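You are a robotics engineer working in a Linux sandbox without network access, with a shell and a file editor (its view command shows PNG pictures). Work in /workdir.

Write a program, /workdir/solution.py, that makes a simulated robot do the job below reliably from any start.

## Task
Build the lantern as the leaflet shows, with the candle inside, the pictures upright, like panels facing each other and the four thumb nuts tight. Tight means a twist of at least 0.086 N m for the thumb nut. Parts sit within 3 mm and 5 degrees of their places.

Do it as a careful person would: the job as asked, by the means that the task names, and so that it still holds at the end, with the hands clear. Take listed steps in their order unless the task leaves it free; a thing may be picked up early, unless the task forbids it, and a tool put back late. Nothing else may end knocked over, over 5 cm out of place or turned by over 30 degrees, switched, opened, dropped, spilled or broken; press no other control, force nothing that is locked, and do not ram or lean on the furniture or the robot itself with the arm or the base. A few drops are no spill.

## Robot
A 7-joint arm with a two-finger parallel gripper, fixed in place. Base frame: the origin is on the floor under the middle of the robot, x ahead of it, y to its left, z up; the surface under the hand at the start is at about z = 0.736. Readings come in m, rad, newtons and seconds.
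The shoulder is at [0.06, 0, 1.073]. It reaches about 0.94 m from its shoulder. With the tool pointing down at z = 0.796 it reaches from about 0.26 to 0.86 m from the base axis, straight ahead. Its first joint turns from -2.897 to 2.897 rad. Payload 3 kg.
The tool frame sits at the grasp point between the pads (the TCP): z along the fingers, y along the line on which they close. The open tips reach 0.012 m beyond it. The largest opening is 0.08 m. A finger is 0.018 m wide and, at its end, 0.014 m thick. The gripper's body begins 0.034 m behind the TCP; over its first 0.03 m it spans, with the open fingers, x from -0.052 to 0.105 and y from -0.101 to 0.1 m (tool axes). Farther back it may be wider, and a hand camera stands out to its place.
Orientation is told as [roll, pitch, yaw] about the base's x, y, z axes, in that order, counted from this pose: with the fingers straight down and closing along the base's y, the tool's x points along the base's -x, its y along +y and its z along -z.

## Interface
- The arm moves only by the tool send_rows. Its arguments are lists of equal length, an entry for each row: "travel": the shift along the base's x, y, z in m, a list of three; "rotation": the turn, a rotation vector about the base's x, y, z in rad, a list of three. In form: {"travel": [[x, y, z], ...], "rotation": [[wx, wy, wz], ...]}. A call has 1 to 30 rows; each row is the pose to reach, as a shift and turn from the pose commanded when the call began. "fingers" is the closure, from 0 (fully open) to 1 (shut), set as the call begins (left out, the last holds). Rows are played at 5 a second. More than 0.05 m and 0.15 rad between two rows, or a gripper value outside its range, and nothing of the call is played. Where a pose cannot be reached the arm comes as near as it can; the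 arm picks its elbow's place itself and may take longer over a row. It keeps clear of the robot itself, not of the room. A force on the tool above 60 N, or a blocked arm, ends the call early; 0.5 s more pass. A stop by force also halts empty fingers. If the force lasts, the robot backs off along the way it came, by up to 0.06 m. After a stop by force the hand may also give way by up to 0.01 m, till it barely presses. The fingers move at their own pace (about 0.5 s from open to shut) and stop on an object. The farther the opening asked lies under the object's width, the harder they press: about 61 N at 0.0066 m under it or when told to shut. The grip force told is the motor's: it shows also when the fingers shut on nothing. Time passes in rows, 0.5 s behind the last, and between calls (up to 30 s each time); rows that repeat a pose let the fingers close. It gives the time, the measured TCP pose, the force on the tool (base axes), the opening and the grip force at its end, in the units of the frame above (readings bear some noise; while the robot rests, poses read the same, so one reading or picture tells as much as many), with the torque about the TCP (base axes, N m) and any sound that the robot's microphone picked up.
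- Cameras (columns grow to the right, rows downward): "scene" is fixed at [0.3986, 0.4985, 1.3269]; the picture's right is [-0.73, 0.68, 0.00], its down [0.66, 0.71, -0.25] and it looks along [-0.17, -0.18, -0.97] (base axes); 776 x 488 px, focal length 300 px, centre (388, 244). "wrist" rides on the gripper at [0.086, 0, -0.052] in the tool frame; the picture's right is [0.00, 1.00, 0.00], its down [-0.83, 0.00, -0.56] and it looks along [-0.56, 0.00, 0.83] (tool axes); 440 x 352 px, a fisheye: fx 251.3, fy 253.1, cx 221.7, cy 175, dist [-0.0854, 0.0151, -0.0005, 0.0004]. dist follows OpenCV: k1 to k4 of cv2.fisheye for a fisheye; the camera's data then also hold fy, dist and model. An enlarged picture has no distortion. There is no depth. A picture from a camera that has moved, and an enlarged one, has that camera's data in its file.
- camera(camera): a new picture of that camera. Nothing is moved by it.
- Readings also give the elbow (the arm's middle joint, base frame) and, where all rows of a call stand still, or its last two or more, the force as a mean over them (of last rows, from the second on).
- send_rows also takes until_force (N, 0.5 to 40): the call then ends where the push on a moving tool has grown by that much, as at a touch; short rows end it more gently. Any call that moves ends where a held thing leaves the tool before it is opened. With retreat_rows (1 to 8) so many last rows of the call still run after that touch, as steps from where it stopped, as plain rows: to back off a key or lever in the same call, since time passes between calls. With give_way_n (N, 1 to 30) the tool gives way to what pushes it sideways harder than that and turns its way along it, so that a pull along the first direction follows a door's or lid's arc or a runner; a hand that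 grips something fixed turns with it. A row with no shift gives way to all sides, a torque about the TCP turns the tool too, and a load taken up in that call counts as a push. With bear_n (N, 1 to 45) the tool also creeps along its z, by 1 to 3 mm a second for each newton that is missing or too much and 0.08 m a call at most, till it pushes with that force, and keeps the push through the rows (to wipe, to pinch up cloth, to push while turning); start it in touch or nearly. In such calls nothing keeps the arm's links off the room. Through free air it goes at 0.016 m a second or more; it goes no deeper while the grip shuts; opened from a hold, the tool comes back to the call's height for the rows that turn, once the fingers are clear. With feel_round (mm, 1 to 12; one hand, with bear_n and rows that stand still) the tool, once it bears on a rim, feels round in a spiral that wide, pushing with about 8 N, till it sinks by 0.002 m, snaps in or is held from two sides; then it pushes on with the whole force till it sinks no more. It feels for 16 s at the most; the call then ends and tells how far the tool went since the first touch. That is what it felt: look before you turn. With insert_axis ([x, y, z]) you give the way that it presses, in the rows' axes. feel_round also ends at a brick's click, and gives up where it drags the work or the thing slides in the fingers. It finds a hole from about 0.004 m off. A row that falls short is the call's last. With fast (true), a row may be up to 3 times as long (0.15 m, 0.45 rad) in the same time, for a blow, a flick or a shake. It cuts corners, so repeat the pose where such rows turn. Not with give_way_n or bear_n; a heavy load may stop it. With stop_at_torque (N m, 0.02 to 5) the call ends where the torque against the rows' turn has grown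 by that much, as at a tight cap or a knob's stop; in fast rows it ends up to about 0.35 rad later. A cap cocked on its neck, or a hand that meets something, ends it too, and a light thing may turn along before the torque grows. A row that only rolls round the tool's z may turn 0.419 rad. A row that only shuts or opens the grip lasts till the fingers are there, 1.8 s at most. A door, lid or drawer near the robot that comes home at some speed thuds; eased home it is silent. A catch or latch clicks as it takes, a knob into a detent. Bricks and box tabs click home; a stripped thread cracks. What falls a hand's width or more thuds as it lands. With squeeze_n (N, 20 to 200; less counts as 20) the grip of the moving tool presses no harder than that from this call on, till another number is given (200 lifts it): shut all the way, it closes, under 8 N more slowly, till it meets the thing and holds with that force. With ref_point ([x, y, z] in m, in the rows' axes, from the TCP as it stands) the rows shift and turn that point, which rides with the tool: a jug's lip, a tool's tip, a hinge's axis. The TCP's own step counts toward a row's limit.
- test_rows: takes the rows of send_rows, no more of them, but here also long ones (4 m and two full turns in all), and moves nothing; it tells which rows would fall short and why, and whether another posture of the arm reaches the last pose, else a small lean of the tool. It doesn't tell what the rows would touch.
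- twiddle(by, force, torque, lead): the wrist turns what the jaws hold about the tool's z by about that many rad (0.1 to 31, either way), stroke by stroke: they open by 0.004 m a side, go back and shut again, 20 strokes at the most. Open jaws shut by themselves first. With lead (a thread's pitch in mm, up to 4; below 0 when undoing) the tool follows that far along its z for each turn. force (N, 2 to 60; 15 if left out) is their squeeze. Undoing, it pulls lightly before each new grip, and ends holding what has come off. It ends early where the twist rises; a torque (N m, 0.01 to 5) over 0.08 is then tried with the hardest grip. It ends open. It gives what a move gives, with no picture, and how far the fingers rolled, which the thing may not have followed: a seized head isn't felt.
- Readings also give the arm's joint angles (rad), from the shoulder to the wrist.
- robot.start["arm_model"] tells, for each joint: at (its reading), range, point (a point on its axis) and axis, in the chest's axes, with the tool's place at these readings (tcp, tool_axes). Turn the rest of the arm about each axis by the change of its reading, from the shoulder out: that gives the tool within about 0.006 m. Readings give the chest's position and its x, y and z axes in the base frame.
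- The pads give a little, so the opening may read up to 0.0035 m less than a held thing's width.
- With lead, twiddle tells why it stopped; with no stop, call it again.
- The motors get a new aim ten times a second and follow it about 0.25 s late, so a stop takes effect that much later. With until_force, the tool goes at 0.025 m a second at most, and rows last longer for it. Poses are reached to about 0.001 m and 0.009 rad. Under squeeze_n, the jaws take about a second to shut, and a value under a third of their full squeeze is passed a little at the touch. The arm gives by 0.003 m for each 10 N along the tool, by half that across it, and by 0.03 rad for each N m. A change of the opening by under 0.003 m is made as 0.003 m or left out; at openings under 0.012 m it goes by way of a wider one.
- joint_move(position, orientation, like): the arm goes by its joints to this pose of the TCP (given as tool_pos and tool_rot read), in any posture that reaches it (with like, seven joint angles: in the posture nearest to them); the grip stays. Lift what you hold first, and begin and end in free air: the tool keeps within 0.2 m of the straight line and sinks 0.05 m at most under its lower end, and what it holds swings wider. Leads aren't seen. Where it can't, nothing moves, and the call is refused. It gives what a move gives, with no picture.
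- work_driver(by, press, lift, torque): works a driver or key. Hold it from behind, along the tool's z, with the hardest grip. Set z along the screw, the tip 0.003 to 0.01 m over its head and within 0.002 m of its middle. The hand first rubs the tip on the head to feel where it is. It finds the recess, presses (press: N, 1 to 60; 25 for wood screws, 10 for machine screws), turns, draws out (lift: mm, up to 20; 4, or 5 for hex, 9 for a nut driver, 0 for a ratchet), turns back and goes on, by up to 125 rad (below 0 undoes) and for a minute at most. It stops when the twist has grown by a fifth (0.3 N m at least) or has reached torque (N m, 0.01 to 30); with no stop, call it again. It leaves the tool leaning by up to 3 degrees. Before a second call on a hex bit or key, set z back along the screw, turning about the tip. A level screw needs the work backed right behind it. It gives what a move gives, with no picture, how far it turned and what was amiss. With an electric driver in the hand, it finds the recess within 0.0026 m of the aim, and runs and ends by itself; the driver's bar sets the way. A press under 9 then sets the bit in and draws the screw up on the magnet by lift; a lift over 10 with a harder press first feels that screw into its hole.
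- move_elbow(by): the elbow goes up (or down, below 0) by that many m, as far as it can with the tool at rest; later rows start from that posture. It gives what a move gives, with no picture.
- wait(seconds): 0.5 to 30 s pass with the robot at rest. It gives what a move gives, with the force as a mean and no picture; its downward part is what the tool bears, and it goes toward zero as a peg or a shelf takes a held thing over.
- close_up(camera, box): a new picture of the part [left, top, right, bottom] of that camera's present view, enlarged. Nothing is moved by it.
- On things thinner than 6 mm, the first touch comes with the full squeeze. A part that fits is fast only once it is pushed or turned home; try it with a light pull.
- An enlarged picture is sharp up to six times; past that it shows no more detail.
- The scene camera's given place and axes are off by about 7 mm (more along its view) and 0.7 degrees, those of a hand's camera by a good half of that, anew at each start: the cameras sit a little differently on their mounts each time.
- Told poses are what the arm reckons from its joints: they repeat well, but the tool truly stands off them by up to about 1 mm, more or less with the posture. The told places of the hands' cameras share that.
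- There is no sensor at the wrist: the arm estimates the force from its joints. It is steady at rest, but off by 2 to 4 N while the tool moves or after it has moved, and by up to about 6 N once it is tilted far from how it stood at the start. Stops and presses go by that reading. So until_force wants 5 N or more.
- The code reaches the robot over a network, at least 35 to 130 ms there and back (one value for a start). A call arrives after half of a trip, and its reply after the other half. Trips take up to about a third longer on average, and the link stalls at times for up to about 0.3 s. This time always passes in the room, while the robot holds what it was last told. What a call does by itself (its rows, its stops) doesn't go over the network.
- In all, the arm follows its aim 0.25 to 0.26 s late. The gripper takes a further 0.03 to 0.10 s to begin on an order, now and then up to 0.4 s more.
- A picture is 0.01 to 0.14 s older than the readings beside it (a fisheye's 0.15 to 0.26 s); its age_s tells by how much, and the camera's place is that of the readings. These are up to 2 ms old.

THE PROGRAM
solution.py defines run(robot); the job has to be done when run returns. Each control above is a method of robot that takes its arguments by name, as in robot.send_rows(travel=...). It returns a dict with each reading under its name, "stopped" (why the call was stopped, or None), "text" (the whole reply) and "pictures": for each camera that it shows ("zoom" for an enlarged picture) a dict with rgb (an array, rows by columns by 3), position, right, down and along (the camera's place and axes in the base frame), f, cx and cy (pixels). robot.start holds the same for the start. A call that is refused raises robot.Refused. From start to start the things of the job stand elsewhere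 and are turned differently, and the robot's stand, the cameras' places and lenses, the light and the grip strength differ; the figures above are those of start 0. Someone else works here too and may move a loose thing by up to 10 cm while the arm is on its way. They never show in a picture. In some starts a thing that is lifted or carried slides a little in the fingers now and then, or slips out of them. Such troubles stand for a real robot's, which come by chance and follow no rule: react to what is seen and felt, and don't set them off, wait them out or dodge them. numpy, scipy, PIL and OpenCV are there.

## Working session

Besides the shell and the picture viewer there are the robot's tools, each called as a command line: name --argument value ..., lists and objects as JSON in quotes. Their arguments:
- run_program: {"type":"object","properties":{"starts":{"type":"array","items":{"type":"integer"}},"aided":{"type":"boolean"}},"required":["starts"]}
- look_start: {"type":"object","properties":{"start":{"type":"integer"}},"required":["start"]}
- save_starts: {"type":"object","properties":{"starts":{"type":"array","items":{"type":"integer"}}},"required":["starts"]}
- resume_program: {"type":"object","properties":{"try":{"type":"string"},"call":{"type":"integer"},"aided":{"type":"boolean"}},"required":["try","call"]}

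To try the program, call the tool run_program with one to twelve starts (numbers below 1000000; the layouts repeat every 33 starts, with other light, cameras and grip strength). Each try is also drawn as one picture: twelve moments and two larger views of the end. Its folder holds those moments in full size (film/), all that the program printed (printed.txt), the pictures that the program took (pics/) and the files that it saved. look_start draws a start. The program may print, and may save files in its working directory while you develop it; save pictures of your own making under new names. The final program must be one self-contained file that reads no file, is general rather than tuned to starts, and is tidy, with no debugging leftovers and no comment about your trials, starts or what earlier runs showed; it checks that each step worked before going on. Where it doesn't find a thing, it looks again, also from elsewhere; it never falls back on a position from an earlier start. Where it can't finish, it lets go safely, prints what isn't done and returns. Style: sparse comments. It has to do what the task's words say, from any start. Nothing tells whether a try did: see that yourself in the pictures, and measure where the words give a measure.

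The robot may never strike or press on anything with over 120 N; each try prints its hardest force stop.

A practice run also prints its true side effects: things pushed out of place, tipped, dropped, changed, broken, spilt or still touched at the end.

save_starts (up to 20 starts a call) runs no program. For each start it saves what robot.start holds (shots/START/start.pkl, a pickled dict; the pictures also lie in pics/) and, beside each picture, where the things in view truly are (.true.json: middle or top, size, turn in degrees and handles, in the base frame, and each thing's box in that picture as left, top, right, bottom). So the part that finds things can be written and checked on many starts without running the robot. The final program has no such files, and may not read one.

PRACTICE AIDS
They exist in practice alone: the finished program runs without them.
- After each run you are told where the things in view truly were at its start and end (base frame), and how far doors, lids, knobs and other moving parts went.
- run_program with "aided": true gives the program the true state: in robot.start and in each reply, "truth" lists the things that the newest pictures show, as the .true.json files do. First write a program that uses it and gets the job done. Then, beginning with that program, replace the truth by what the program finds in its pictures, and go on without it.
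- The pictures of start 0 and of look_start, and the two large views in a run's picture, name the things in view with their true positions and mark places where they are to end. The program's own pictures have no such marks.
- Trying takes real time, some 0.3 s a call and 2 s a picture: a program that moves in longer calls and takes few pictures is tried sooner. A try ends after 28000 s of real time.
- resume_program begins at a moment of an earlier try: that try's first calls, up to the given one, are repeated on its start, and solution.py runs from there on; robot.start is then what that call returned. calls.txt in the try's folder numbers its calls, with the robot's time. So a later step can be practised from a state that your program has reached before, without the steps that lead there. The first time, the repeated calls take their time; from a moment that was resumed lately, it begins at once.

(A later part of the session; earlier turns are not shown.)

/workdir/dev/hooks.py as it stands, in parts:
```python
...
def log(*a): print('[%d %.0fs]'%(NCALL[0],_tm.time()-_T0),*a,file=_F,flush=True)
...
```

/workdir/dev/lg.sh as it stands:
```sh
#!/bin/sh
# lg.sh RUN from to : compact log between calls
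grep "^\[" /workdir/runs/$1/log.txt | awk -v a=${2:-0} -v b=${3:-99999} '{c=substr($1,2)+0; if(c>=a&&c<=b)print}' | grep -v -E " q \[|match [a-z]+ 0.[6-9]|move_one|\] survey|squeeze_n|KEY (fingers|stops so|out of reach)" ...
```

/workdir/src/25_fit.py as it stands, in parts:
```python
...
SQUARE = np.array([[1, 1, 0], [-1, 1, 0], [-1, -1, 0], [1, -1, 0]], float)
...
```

run_program --starts '[1155,1156,1158,1159,1161,1164,1175,1176,1179,1180,1185]' --aided true

```text
start 1155: the program ran to its end; ended at 1722 s after 818 calls; force stops 0; side effects: none; picture: runs/051_start1155/film.png
truly, at the start (base frame, m): lantern base middle [0.467, 0.509, 0.817], turned -11.0 degrees; battery candle middle [0.613, 0.524, 0.769], turned 157.0 degrees; lantern roof middle [0.266, 0.473, 0.758], turned -8.0 degrees; grooved post middle [0.207, 0.604, 0.806], turned -8.0 degrees; red lantern panel middle [0.309, 0.589, 0.804], turned -8.0 degrees; grooved post middle [0.213, 0.649, 0.806], turned -8.0 degrees; cream lantern panel middle [0.315, 0.633, 0.804], turned -8.0 degrees; grooved post middle [0.219, 0.693, 0.806], turned -8.0 degrees; red lantern panel middle [0.321, 0.678, 0.804], turned -8.0 degrees; grooved post middle [0.225, 0.738, 0.806], turned -8.0 degrees; cream lantern panel middle [0.327, 0.722, 0.804], turned -8.0 degrees; thumb nut middle [0.444, 0.35, 0.745], turned 43.0 degrees; thumb nut middle [0.443, 0.689, 0.745], turned -63.0 degrees; thumb nut middle [0.535, 0.291, 0.745], turned -29.0 degrees; thumb nut middle [0.46, 0.629, 0.745], turned -61.0 degrees; tasting cup middle [-0.077, 0.435, 0.754], turned -7.0 degrees
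truly, at the end (base frame, m): lantern base middle [0.479, 0.468, 0.817], turned -6.0 degrees; lantern roof middle [0.479, 0.468, 0.903], turned -6.0 degrees; grooved post middle [0.433, 0.526, 0.818], turned 84.0 degrees; cream lantern panel middle [0.426, 0.474, 0.82], turned 84.0 degrees; grooved post middle [0.421, 0.423, 0.818], turned 84.0 degrees; thumb nut middle [0.525, 0.411, 0.901], turned -166.0 degrees; thumb nut middle [0.433, 0.526, 0.901], turned -131.0 degrees; thumb nut middle [0.536, 0.514, 0.901], turned -136.0 degrees; thumb nut middle [0.421, 0.422, 0.901], turned -108.0 degrees; parts rack middle [0.283, 0.663, 0.752], turned -8.0 degrees; leaflet middle [0.391, 0.865, 0.868], turned -4.0 degrees; small pitcher middle [0.126, 0.507, 0.763], turned -7.0 degrees; tea strainer middle [0.139, 0.591, 0.75], turned -7.0 degrees
The lantern is built and its four nuts are tight.

start 1156: the program ran to its end; ended at 1843 s after 901 calls; force stops 0; side effects: none; picture: runs/051_start1156/film.png
truly, at the start (base frame, m): lantern base middle [0.693, 0.226, 0.828], turned -50.0 degrees; battery candle middle [0.849, 0.251, 0.78], turned -99.0 degrees; lantern roof middle [0.487, 0.256, 0.769], turned -44.0 degrees; grooved post middle [0.508, 0.408, 0.817], turned -45.0 degrees; red lantern panel middle [0.579, 0.334, 0.815], turned -45.0 degrees; grooved post middle [0.54, 0.44, 0.817], turned -45.0 degrees; cream lantern panel middle [0.611, 0.365, 0.815], turned -45.0 degrees; grooved post middle [0.572, 0.471, 0.817], turned -45.0 degrees; red lantern panel middle [0.643, 0.397, 0.815], turned -45.0 degrees; grooved post middle [0.604, 0.503, 0.817], turned -45.0 degrees; cream lantern panel middle [0.675, 0.428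, 0.815], turned -45.0 degrees; thumb nut middle [0.454, 0.371, 0.756], turned 118.0 degrees; thumb nut middle [0.79, 0.14, 0.756], turned 76.0 degrees; thumb nut middle [0.767, 0.088, 0.756], turned -133.0 degrees; thumb nut middle [0.557, 0.1, 0.756], turned 105.0 degrees
truly, at the end (base frame, m): lantern base middle [0.683, 0.229, 0.828], turned -75.0 degrees; lantern roof middle [0.682, 0.229, 0.914], turned -75.0 degrees; grooved post middle [0.72, 0.292, 0.829], turned 14.0 degrees; cream lantern panel middle [0.668, 0.279, 0.831], turned 15.0 degrees; grooved post middle [0.646, 0.165, 0.829], turned 16.0 degrees; red lantern panel middle [0.633, 0.215, 0.831], turned -75.0 degrees; grooved post middle [0.619, 0.266, 0.829], turned 104.0 degrees; thumb nut middle [0.746, 0.192, 0.912], turned -51.0 degrees; thumb nut middle [0.72, 0.292, 0.912], turned -170.0 degrees; thumb nut middle [0.619, 0.266, 0.912], turned 153.0 degrees; thumb nut middle [0.646, 0.165, 0.912], turned 145.0 degrees; parts rack middle [0.603, 0.407, 0.763], turned -46.0 degrees; small pitcher middle [0.411, 0.413, 0.774], turned -44.0 degrees; tea strainer middle [0.473, 0.472, 0.761], turned -44.0 degrees; leaflet middle [0.88, 0.483, 0.88], turned -45.0 degrees; clay teapot middle [0.329, 0.374, 0.77], turned -44.0 degrees
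The lantern is built and its four nuts are tight.

start 1158: the program ran to its end; ended at 1881 s after 904 calls; force stops 0; side effects: none; picture: runs/051_start1158/film.png
truly, at the start (base frame, m): lantern base middle [0.518, 0.504, 0.812], turned 103.0 degrees; battery candle middle [0.531, 0.689, 0.764], turned 156.0 degrees; lantern roof middle [0.285, 0.474, 0.753], turned -26.0 degrees; grooved post middle [0.221, 0.624, 0.801], turned -16.0 degrees; red lantern panel middle [0.32, 0.594, 0.799], turned -16.0 degrees; grooved post middle [0.233, 0.667, 0.801], turned -16.0 degrees; cream lantern panel middle [0.332, 0.637, 0.799], turned -16.0 degrees; grooved post middle [0.246, 0.71, 0.801], turned -16.0 degrees; red lantern panel middle [0.344, 0.681, 0.799], turned -16.0 degrees; grooved post middle [0.258, 0.754, 0.801], turned -16.0 degrees; cream lantern panel middle [0.357, 0.724, 0.799], turned -16.0 degrees; thumb nut middle [0.549, 0.635, 0.74], turned -26.0 degrees; thumb nut middle [0.187, 0.565, 0.74], turned 121.0 degrees; thumb nut middle [0.402, 0.383, 0.74], turned -81.0 degrees; thumb nut middle [0.461, 0.377, 0.74], turned 99.0 degrees
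truly, at the end (base frame, m): lantern base middle [0.555, 0.456, 0.812], turned 110.0 degrees; lantern roof middle [0.555, 0.456, 0.898], turned -70.0 degrees; red lantern panel middle [0.507, 0.438, 0.815], turned 110.0 degrees; grooved post middle [0.622, 0.425, 0.813], turned 21.0 degrees; cream lantern panel middle [0.574, 0.407, 0.815], turned 20.0 degrees; grooved post middle [0.489, 0.486, 0.813], turned 22.0 degrees; grooved post middle [0.525, 0.389, 0.813], turned 19.0 degrees; thumb nut middle [0.622, 0.425, 0.896], turned 178.0 degrees; thumb nut middle [0.586, 0.522, 0.896], turned 19.0 degrees; thumb nut middle [0.525, 0.389, 0.896], turned 123.0 degrees; thumb nut middle [0.489, 0.486, 0.896], turned 127.0 degrees; tea towel middle [0.806, 0.473, 0.75], its own corners [[0.824, 0.561, 0.733], [0.903, 0.505, 0.732], [0.871, 0.518, 0.765], [0.727, 0.419, 0.732]], 25% lying open
The lantern is built and its four nuts are tight.

start 1159: the program ran to its end; ended at 1951 s after 911 calls; force stops 3, the hardest at 78 N; side effects: none; picture: runs/051_start1159/film.png
truly, at the start (base frame, m): lantern base middle [0.428, -0.64, 0.825], turned 104.0 degrees; battery candle middle [0.252, -0.683, 0.777], turned 133.0 degrees; lantern roof middle [0.297, -0.417, 0.767], turned -93.0 degrees; grooved post middle [0.433, -0.365, 0.815], turned -98.0 degrees; red lantern panel middle [0.417, -0.466, 0.812], turned -98.0 degrees; grooved post middle [0.478, -0.371, 0.815], turned -98.0 degrees; cream lantern panel middle [0.462, -0.473, 0.812], turned -98.0 degrees; grooved post middle [0.523, -0.377, 0.815], turned -98.0 degrees; red lantern panel middle [0.506, -0.479, 0.812], turned -98.0 degrees; grooved post middle [0.567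, -0.384, 0.815], turned -98.0 degrees; cream lantern panel middle [0.551, -0.486, 0.812], turned -98.0 degrees; thumb nut middle [0.307, -0.663, 0.753], turned -102.0 degrees; thumb nut middle [0.242, -0.568, 0.753], turned 132.0 degrees; thumb nut middle [0.196, -0.691, 0.753], turned -175.0 degrees; thumb nut middle [0.295, -0.591, 0.753], turned 99.0 degrees; small pitcher middle [0.373, -0.274, 0.772], turned -96.0 degrees
truly, at the end (base frame, m): lantern base middle [0.336, -0.63, 0.825], turned 142.0 degrees; lantern roof middle [0.336, -0.63, 0.912], turned -128.0 degrees; grooved post middle [0.409, -0.622, 0.827], turned 142.0 degrees; grooved post middle [0.263, -0.639, 0.827], turned 142.0 degrees; red lantern panel middle [0.368, -0.59, 0.828], turned -38.0 degrees; grooved post middle [0.327, -0.557, 0.827], turned 51.0 degrees; cream lantern panel middle [0.296, -0.598, 0.828], turned -128.0 degrees; thumb nut middle [0.409, -0.621, 0.909], turned 83.0 degrees; thumb nut middle [0.344, -0.703, 0.909], turned 98.0 degrees; thumb nut middle [0.327, -0.557, 0.909], turned 107.0 degrees; thumb nut middle [0.263, -0.638, 0.909], turned 109.0 degrees; parts rack middle [0.49, -0.442, 0.761], turned -98.0 degrees; small pitcher middle [0.373, -0.274, 0.772], turned -96.0 degrees; tea strainer middle [0.457, -0.285, 0.758], turned -96.0 degrees; clay teapot middle [0.292, -0.234, 0.767], turned -96.0 degrees
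The lantern is built and its four nuts are tight.

start 1161: the program ran to its end; ended at 1923 s after 890 calls; force stops 0; side effects: none; picture: runs/051_start1161/film.png
truly, at the start (base frame, m): lantern base middle [0.435, -0.742, 0.828], turned -14.0 degrees; battery candle middle [0.252, -0.636, 0.78], turned -85.0 degrees; lantern roof middle [0.264, -0.457, 0.769], turned 78.0 degrees; grooved post middle [0.398, -0.455, 0.817], turned -92.0 degrees; red lantern panel middle [0.392, -0.558, 0.815], turned -92.0 degrees; grooved post middle [0.443, -0.457, 0.817], turned -92.0 degrees; cream lantern panel middle [0.437, -0.56, 0.815], turned -92.0 degrees; grooved post middle [0.488, -0.459, 0.817], turned -92.0 degrees; red lantern panel middle [0.482, -0.561, 0.815], turned -92.0 degrees; grooved post middle [0.533, -0.46, 0.817], turned -92.0 degrees; cream lantern panel middle [0.527, -0.563, 0.815], turned -92.0 degrees; thumb nut middle [0.171, -0.643, 0.756], turned 85.0 degrees; thumb nut middle [0.327, -0.707, 0.756], turned 138.0 degrees; thumb nut middle [0.268, -0.737, 0.756], turned 88.0 degrees; thumb nut middle [0.153, -0.74, 0.756], turned 174.0 degrees; small pitcher middle [0.352, -0.309, 0.774], turned -100.0 degrees
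truly, at the end (base frame, m): lantern base middle [0.287, -0.646, 0.828], turned -12.0 degrees; lantern roof middle [0.288, -0.646, 0.914], turned 78.0 degrees; grooved post middle [0.225, -0.686, 0.829], turned 167.0 degrees; grooved post middle [0.349, -0.606, 0.829], turned 169.0 degrees; red lantern panel middle [0.298, -0.595, 0.831], turned -12.0 degrees; grooved post middle [0.247, -0.584, 0.829], turned 76.0 degrees; thumb nut middle [0.247, -0.584, 0.912], turned 65.0 degrees; thumb nut middle [0.225, -0.685, 0.912], turned 79.0 degrees; thumb nut middle [0.326, -0.708, 0.912], turned 36.0 degrees; thumb nut middle [0.349, -0.606, 0.912], turned 112.0 degrees; parts rack middle [0.463, -0.526, 0.763], turned -93.0 degrees; leaflet middle [0.665, -0.693, 0.879], turned -99.0 degrees; small pitcher middle [0.352, -0.309, 0.774], turned -100.0 degrees; tea strainer middle [0.436, -0.327, 0.761], turned -100.0 degrees
The lantern is built and its four nuts are tight.

start 1164: the program ran to its end; ended at 1848 s after 857 calls; force stops 0; side effects: none; picture: runs/051_start1164/film.png
truly, at the start (base frame, m): lantern base middle [0.675, 0.522, 0.83], turned -5.0 degrees; battery candle middle [0.661, 0.394, 0.782], turned 59.0 degrees; lantern roof middle [0.461, 0.396, 0.771], turned -6.0 degrees; grooved post middle [0.359, 0.514, 0.819], turned 8.0 degrees; red lantern panel middle [0.461, 0.527, 0.817], turned 8.0 degrees; grooved post middle [0.353, 0.558, 0.819], turned 8.0 degrees; cream lantern panel middle [0.455, 0.571, 0.817], turned 8.0 degrees; grooved post middle [0.346, 0.603, 0.819], turned 8.0 degrees; red lantern panel middle [0.448, 0.616, 0.817], turned 8.0 degrees; grooved post middle [0.34, 0.647, 0.819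], turned 8.0 degrees; cream lantern panel middle [0.442, 0.66, 0.817], turned 8.0 degrees; thumb nut middle [0.335, 0.362, 0.758], turned -167.0 degrees; thumb nut middle [0.313, 0.427, 0.758], turned -83.0 degrees; thumb nut middle [0.553, 0.598, 0.758], turned -144.0 degrees; thumb nut middle [0.724, 0.396, 0.758], turned 138.0 degrees; clay teapot middle [0.236, 0.368, 0.772], turned 3.0 degrees
truly, at the end (base frame, m): lantern base middle [0.635, 0.388, 0.83], turned 2.0 degrees; lantern roof middle [0.635, 0.387, 0.916], turned 1.0 degrees; red lantern panel middle [0.637, 0.335, 0.833], turned 2.0 degrees; grooved post middle [0.689, 0.337, 0.831], turned 92.0 degrees; grooved post middle [0.582, 0.438, 0.831], turned 92.0 degrees; grooved post middle [0.584, 0.334, 0.831], turned 92.0 degrees; cream lantern panel middle [0.583, 0.387, 0.833], turned 91.0 degrees; thumb nut middle [0.581, 0.438, 0.914], turned 24.0 degrees; thumb nut middle [0.584, 0.334, 0.914], turned 67.0 degrees; thumb nut middle [0.688, 0.337, 0.914], turned 31.0 degrees; thumb nut middle [0.685, 0.441, 0.914], turned 71.0 degrees; parts rack middle [0.417, 0.59, 0.765], turned 8.0 degrees
The lantern is built and its four nuts are tight.

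start 1175: the program ran to its end; ended at 1965 s after 918 calls; force stops 0; side effects: none; picture: runs/051_start1175/film.png
truly, at the start (base frame, m): lantern base middle [0.433, -0.723, 0.825], turned -98.0 degrees; battery candle middle [0.262, -0.73, 0.777], turned 10.0 degrees; lantern roof middle [0.28, -0.497, 0.766], turned -91.0 degrees; grooved post middle [0.406, -0.415, 0.814], turned -80.0 degrees; red lantern panel middle [0.423, -0.516, 0.812], turned -80.0 degrees; grooved post middle [0.45, -0.407, 0.814], turned -80.0 degrees; cream lantern panel middle [0.467, -0.508, 0.812], turned -80.0 degrees; grooved post middle [0.495, -0.399, 0.814], turned -80.0 degrees; red lantern panel middle [0.511, -0.501, 0.812], turned -80.0 degrees; grooved post middle [0.539, -0.391, 0.814], turned -80.0 degrees; cream lantern panel middle [0.555, -0.493, 0.812], turned -80.0 degrees; thumb nut middle [0.191, -0.74, 0.753], turned -35.0 degrees; thumb nut middle [0.328, -0.648, 0.753], turned 55.0 degrees; thumb nut middle [0.319, -0.754, 0.753], turned 129.0 degrees; thumb nut middle [0.283, -0.62, 0.753], turned 157.0 degrees; clay teapot middle [0.278, -0.258, 0.767], turned -95.0 degrees
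truly, at the end (base frame, m): lantern base middle [0.273, -0.661, 0.825], turned -94.0 degrees; lantern roof middle [0.272, -0.661, 0.911], turned -94.0 degrees; grooved post middle [0.321, -0.717, 0.826], turned -94.0 degrees; grooved post middle [0.217, -0.709, 0.826], turned 178.0 degrees; cream lantern panel middle [0.22, -0.658, 0.828], turned -94.0 degrees; grooved post middle [0.328, -0.613, 0.826], turned 177.0 degrees; red lantern panel middle [0.277, -0.61, 0.828], turned -4.0 degrees; grooved post middle [0.224, -0.606, 0.826], turned 84.0 degrees; thumb nut middle [0.321, -0.716, 0.909], turned -155.0 degrees; thumb nut middle [0.217, -0.709, 0.909], turned -64.0 degrees; thumb nut middle [0.328, -0.613, 0.909], turned 77.0 degrees; thumb nut middle [0.224, -0.606, 0.909], turned -65.0 degrees; parts rack middle [0.485, -0.47, 0.76], turned -80.0 degrees
The lantern is built and its four nuts are tight.

start 1176: the program ran to its end; ended at 744 s after 452 calls; force stops 0; side effects: none; picture: runs/051_start1176/film.png
truly, at the start (base frame, m): lantern base middle [0.574, -0.431, 0.812], turned -86.0 degrees; battery candle middle [0.438, -0.598, 0.764], turned 24.0 degrees; lantern roof middle [0.389, -0.272, 0.754], turned -80.0 degrees; grooved post middle [0.508, -0.187, 0.802], turned -78.0 degrees; red lantern panel middle [0.529, -0.288, 0.799], turned -78.0 degrees; grooved post middle [0.552, -0.177, 0.802], turned -78.0 degrees; cream lantern panel middle [0.573, -0.278, 0.799], turned -78.0 degrees; grooved post middle [0.596, -0.167, 0.802], turned -78.0 degrees; red lantern panel middle [0.617, -0.268, 0.799], turned -78.0 degrees; grooved post middle [0.64, -0.158, 0.802], turned -78.0 degrees; cream lantern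 panel middle [0.661, -0.259, 0.799], turned -78.0 degrees; thumb nut middle [0.319, -0.181, 0.74], turned 17.0 degrees; thumb nut middle [0.531, -0.583, 0.74], turned 166.0 degrees; thumb nut middle [0.588, -0.575, 0.74], turned 77.0 degrees; thumb nut middle [0.69, -0.543, 0.74], turned -79.0 degrees; tea set case middle [0.441, 0.138, 0.744], turned -80.0 degrees
truly, at the end (base frame, m): lantern base middle [0.416, -0.461, 0.812], turned -79.0 degrees; battery candle middle [0.417, -0.461, 0.784], turned 35.0 degrees; lantern roof middle [0.389, -0.272, 0.754], turned -80.0 degrees; grooved post middle [0.478, -0.502, 0.814], turned 11.0 degrees; red lantern panel middle [0.529, -0.288, 0.799], turned -78.0 degrees; grooved post middle [0.375, -0.522, 0.814], turned 11.0 degrees; cream lantern panel middle [0.573, -0.278, 0.799], turned -78.0 degrees; grooved post middle [0.458, -0.399, 0.814], turned 10.0 degrees; red lantern panel middle [0.617, -0.268, 0.799], turned -78.0 degrees; grooved post middle [0.674, -0.16, 0.748], turned -66.0 degrees; cream lantern panel middle [0.661, -0.259, 0.799], turned -78.0 degrees; thumb nut middle [0.319, -0.181, 0.74], turned 17.0 degrees; thumb nut middle [0.415, -0.658, 0.74], turned -55.0 degrees; thumb nut middle [0.619, -0.472, 0.74], turned 154.0 degrees; thumb nut middle [0.69, -0.543, 0.74], turned -79.0 degrees; parts rack middle [0.589, -0.239, 0.748], turned -78.0 degrees
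Not done: posts, panels, roof, nuts (there is no way to take a post).

start 1179: the program ran to its end; ended at 1930 s after 932 calls; force stops 0; side effects: none; picture: runs/051_start1179/film.png
truly, at the start (base frame, m): lantern base middle [0.632, 0.457, 0.827], turned 166.0 degrees; battery candle middle [0.663, 0.328, 0.779], turned 62.0 degrees; lantern roof middle [0.409, 0.375, 0.768], turned -13.0 degrees; grooved post middle [0.354, 0.503, 0.816], turned -9.0 degrees; red lantern panel middle [0.456, 0.486, 0.814], turned -9.0 degrees; grooved post middle [0.361, 0.548, 0.816], turned -9.0 degrees; cream lantern panel middle [0.463, 0.53, 0.814], turned -9.0 degrees; grooved post middle [0.368, 0.592, 0.816], turned -9.0 degrees; red lantern panel middle [0.469, 0.575, 0.814], turned -9.0 degrees; grooved post middle [0.375, 0.636, 0.816], turned -9.0 degrees; cream lantern panel middle [0.476, 0.619, 0.814], turned -9.0 degrees; thumb nut middle [0.625, 0.6, 0.755], turned 44.0 degrees; thumb nut middle [0.537, 0.325, 0.755], turned 6.0 degrees; thumb nut middle [0.68, 0.256, 0.755], turned -168.0 degrees; thumb nut middle [0.603, 0.311, 0.755], turned -117.0 degrees; clay teapot middle [0.22, 0.355, 0.769], turned -7.0 degrees
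truly, at the end (base frame, m): lantern base middle [0.64, 0.378, 0.827], turned -170.0 degrees; lantern roof middle [0.64, 0.378, 0.913], turned 10.0 degrees; grooved post middle [0.682, 0.439, 0.828], turned 100.0 degrees; red lantern panel middle [0.632, 0.43, 0.83], turned -170.0 degrees; grooved post middle [0.701, 0.336, 0.828], turned 100.0 degrees; cream lantern panel middle [0.589, 0.369, 0.83], turned 100.0 degrees; grooved post middle [0.58, 0.419, 0.828], turned 101.0 degrees; red lantern panel middle [0.65, 0.327, 0.83], turned 10.0 degrees; grooved post middle [0.599, 0.317, 0.828], turned 101.0 degrees; thumb nut middle [0.579, 0.42, 0.911], turned -121.0 degrees; thumb nut middle [0.701, 0.336, 0.911], turned 68.0 degrees; thumb nut middle [0.598, 0.317, 0.911], turned 65.0 degrees; thumb nut middle [0.682, 0.439, 0.911], turned 72.0 degrees; tea towel middle [0.943, 0.407, 0.765], its own corners [[0.952, 0.496, 0.749], [1.036, 0.447, 0.747], [1.003, 0.458, 0.78], [0.868, 0.346, 0.747]], 25% lying open
The lantern is built and its four nuts are tight.

start 1180: the program ran to its end; ended at 1762 s after 830 calls; force stops 0; side effects: none; picture: runs/051_start1180/film.png
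truly, at the start (base frame, m): lantern base middle [0.583, 0.112, 0.815], turned -76.0 degrees; battery candle middle [0.382, 0.092, 0.767], turned -35.0 degrees; lantern roof middle [0.428, 0.261, 0.757], turned -95.0 degrees; grooved post middle [0.548, 0.379, 0.805], turned -78.0 degrees; red lantern panel middle [0.568, 0.278, 0.802], turned -78.0 degrees; grooved post middle [0.592, 0.388, 0.805], turned -78.0 degrees; cream lantern panel middle [0.612, 0.287, 0.802], turned -78.0 degrees; grooved post middle [0.636, 0.397, 0.805], turned -78.0 degrees; red lantern panel middle [0.656, 0.296, 0.802], turned -78.0 degrees; grooved post middle [0.68, 0.407, 0.805], turned -78.0 degrees; cream lantern panel middle [0.7, 0.306, 0.802], turned -78.0 degrees; thumb nut middle [0.54, -0.015, 0.743], turned 59.0 degrees; thumb nut middle [0.732, 0.198, 0.743], turned 80.0 degrees; thumb nut middle [0.472, 0.148, 0.743], turned -153.0 degrees; thumb nut middle [0.59, -0.012, 0.743], turned 126.0 degrees; small pitcher middle [0.442, 0.426, 0.762], turned -76.0 degrees
truly, at the end (base frame, m): lantern base middle [0.719, -0.003, 0.815], turned -75.0 degrees; lantern roof middle [0.719, -0.003, 0.902], turned -165.0 degrees; grooved post middle [0.755, 0.061, 0.817], turned 14.0 degrees; cream lantern panel middle [0.706, 0.047, 0.818], turned -164.0 degrees; grooved post middle [0.683, -0.067, 0.817], turned 16.0 degrees; red lantern panel middle [0.669, -0.018, 0.818], turned -75.0 degrees; grooved post middle [0.656, 0.033, 0.817], turned 15.0 degrees; thumb nut middle [0.682, -0.067, 0.899], turned 136.0 degrees; thumb nut middle [0.655, 0.033, 0.899], turned 141.0 degrees; thumb nut middle [0.783, -0.04, 0.899], turned 152.0 degrees; thumb nut middle [0.755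, 0.061, 0.899], turned -175.0 degrees; leaflet middle [0.88, 0.195, 0.867], turned -75.0 degrees; tea towel middle [0.664, -0.218, 0.754], its own corners [[0.75, -0.194, 0.737], [0.736, -0.29, 0.735], [0.733, -0.256, 0.768], [0.58, -0.171, 0.735]], 25% lying open; parts rack middle [0.628, 0.326, 0.751], turned -78.0 degrees
The lantern is built and its four nuts are tight.

start 1185: the program ran to its end; ended at 777 s after 446 calls; force stops 1, the hardest at 60 N; side effects: none; picture: runs/051_start1185/film.png
truly, at the start (base frame, m): lantern base middle [0.631, -0.662, 0.827], turned -75.0 degrees; battery candle middle [0.386, -0.644, 0.779], turned 57.0 degrees; lantern roof middle [0.349, -0.44, 0.768], turned -84.0 degrees; grooved post middle [0.504, -0.415, 0.816], turned -74.0 degrees; red lantern panel middle [0.53, -0.515, 0.814], turned -74.0 degrees; grooved post middle [0.547, -0.403, 0.816], turned -74.0 degrees; cream lantern panel middle [0.574, -0.502, 0.814], turned -74.0 degrees; grooved post middle [0.591, -0.391, 0.816], turned -74.0 degrees; red lantern panel middle [0.617, -0.49, 0.814], turned -74.0 degrees; grooved post middle [0.634, -0.378, 0.816], turned -74.0 degrees; cream lantern panel middle [0.66, -0.478, 0.814], turned -74.0 degrees; thumb nut middle [0.382, -0.697, 0.755], turned -174.0 degrees; thumb nut middle [0.443, -0.387, 0.755], turned 113.0 degrees; thumb nut middle [0.468, -0.727, 0.755], turned 33.0 degrees; thumb nut middle [0.471, -0.683, 0.755], turned 86.0 degrees; clay teapot middle [0.348, -0.289, 0.769], turned -84.0 degrees
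truly, at the end (base frame, m): lantern base middle [0.514, -0.623, 0.83], turned -105.0 degrees; battery candle middle [0.387, -0.392, 0.787], turned 74.0 degrees; lantern roof middle [0.349, -0.44, 0.768], turned -84.0 degrees; grooved post middle [0.505, -0.408, 0.816], turned -76.0 degrees; red lantern panel middle [0.526, -0.507, 0.814], turned -76.0 degrees; grooved post middle [0.549, -0.397, 0.816], turned -76.0 degrees; cream lantern panel middle [0.571, -0.498, 0.814], turned -76.0 degrees; grooved post middle [0.592, -0.386, 0.816], turned -76.0 degrees; red lantern panel middle [0.615, -0.487, 0.814], turned -76.0 degrees; grooved post middle [0.636, -0.375, 0.816], turned -76.0 degrees; cream lantern panel middle [0.659, -0.476, 0.814], turned -76.0 degrees; thumb nut middle [0.307, -0.338, 0.755], turned 146.0 degrees; thumb nut middle [0.443, -0.387, 0.755], turned 113.0 degrees; thumb nut middle [0.372, -0.743, 0.755], turned 148.0 degrees; thumb nut middle [0.461, -0.473, 0.755], turned -92.0 degrees; parts rack middle [0.587, -0.458, 0.762], turned -76.0 degrees
Not done: base, candle, nuts, posts, panels, roof (the arm was stopped on its way).
```

```bash
cd /workdir; cat > dev/sum.sh <<'E'
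#!/bin/sh
cd /workdir
grep -E "TROUBLE|BUG|left the tool|leant|heard|force on" runs/$1_*/log.txt | grep -v "was stopped on its way" | sed "s/runs.$1_start//; s/.log.txt//; s/the commanded pose.*//; s/ *send_rows.*stop: stopped//; s/ [0-9]*s\]/]/" | cut -c1-150
for d in runs/$1_*; do echo ${d##*start} $(grep WRENCH $d/log.txt | sed 's/.*nut\/roof//; s/q7.*//; s/[. ]\+/ /g' | tr '\n' ' ') sq $(grep -c SQUARE $d/log.txt) $(grep SQUARE $d/log.txt | awk '$5>12||$9>3{printf "%s>%s(%s,%ss,%s) ",$4,$5,$7,$9,$11}'); done
E
chmod +x dev/sum.sh; dev/sum.sh 051
```

```text
1156:[437] TROUBLE take the nut is not where it was
1156:[469] TROUBLE take the nut is not where it was
1158:[425] TROUBLE take the nut is not where it was
1159:[91] in row 4: the force on the tool passed its limit at 64 N (the readings are from after the stop); 
1159:[97] in row 2: the force on the tool passed its limit at 73 N (the readings are from after the stop); 
1159:[103] in row 2: the force on the tool passed its limit at 78 N (the readings are from after the stop); 
1175:[234] in row 16: the held thing left the tool; 
1175:[234]     KEY heard thud
1175:[583] in row 4: the held thing left the tool; 
1176:[238] in row 11: the held thing left the tool; 
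1176:[238]     KEY heard thud
1176:[335] TROUBLE install there is no way to take a post
1176:[364] TROUBLE install there is no way to take a post
1176:[392] TROUBLE install there is no way to take a post
1176:[421] TROUBLE install there is no way to take a post
1176:[449] TROUBLE install there is no way to take a post
1179:[636] in row 9: the held thing left the tool; 
1179:[636]     KEY heard thud
1185:[198] in row 4: the held thing left the tool; 
1185:[239] in row 4: the held thing left the tool; 
1185:[287] TROUBLE sense_grip the base slipped
1185:[289] in row 3: the held thing left the tool; 
1185:[290] in row 2: the force on the tool passed its limit at 60 N (the readings are from after the stop); 
1185:[342] in row 3: the held thing left the tool; 
1185:[442] in row 3: the held thing left the tool; 
1155 [6 0 ] [0 0 ] [0 0 ] [4 0 ] sq 6 34>20(0.46,1.6s,0.23)
1156 [10 -8 ] [14 -9 ] [ 8 -1 ] [10 -6 ] sq 7
1158 [22 0 ] [21 0 ] [17 0 ] [17 -1 ] sq 10
1159 [10 0 ] [10 0 ] [8 0 ] [8 0 ] sq 10
1161 [ 0 -13 ] [7 0 ] [8 0 ] [9 0 ] sq 8
1164 [1 0 ] [5 0 ] [ 8 -1 ] [4 0 ] sq 12 15>15(0.00,0.0s,1.06) 36>13(0.42,1.4s,0.24)
1175 [11 0 ] [7 0 ] [13 0 ] [5 0 ] sq 11
1176 sq 2
1179 [1 0 ] [2 0 ] [5 0 ] [5 0 ] sq 12
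1180 [14 0 ] [7 0 ] [13 -1 ] [11 0 ] sq 5 48>43(0.12,1.2s,-0.12)
1185 sq 9 15>15(0.00,0.0s,0.23) 129>25(0.69,2.0s,0.37) 15>15(0.00,0.0s,0.97)
```

```bash
cd /workdir && wc -l src/*.py && dev/lg.sh 051_start1159 80 110
```

```text
  110 src/10_geom.py
  328 src/20_arm.py
  212 src/25_fit.py
  115 src/27_parts.py
   53 src/30_calib.py
   81 src/35_hunt.py
  134 src/40_room.py
  305 src/45_scene.py
  265 src/50_hand.py
   57 src/55_site.py
  272 src/60_build.py
 1932 total
[83] LOWER short 0.3 at 0.7 [-0.7 0.4 2.5]
[87] fit#9 sense_grip NUT 0.82 [-1.5 0.8 0.7] [0 0 0]
[87] fit#11 sense_grip NUT 0.85 [0 0 0] [0 0 -0]
[87] GRIP nut mid [-1.4 0.2 6.5] true-est [0.8 0 -0.7]
[87] set_down
[89] joint_move {} stop:  F [-1.8 -0.7 -1.2] w 0.0234 
[90] SQUARE 22 1 dq 0.19 dt 1.2 q6 1.06
[91] send_rows {} stop: stopped in row 4: the force on the tool passed its limit at 64 N (the readings are from after the stop); the commanded pose is
[91] TROUBLE set_down the arm was stopped on its way
[91] recover
[93] put_away
[93] plan nut None
[93] plan nut tilt 0.00/0.00 clear 0.008/0.014
[93] set_down
[97] send_rows {} stop: stopped in row 2: the force on the tool passed its limit at 73 N (the readings are from after the stop); the commanded pose is
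[97] TROUBLE set_down the arm was stopped on its way
[97] recover
[99] put_away
[99] plan nut None
[99] plan nut tilt 0.00/0.00 clear 0.008/0.014
[99] set_down
[103] send_rows {} stop: stopped in row 2: the force on the tool passed its limit at 78 N (the readings are from after the stop); the commanded pose i
[103] TROUBLE set_down the arm was stopped on its way
[103] recover
[105] put_away
[105] plan nut None
[105] plan nut tilt 0.00/0.00 clear 0.008/0.014
[105] set_down
[108] fit#12 sense_grip NUT 0.78 [-1.3 0.1 0.1] [0 0 0]
[108] fit#14 sense_grip NUT 0.87 [0 0 -0] [0 0 -0]
[108] GRIP nut mid [-3.3 0.4 7.1] true-est [2.5 0.2 -2.4]
```

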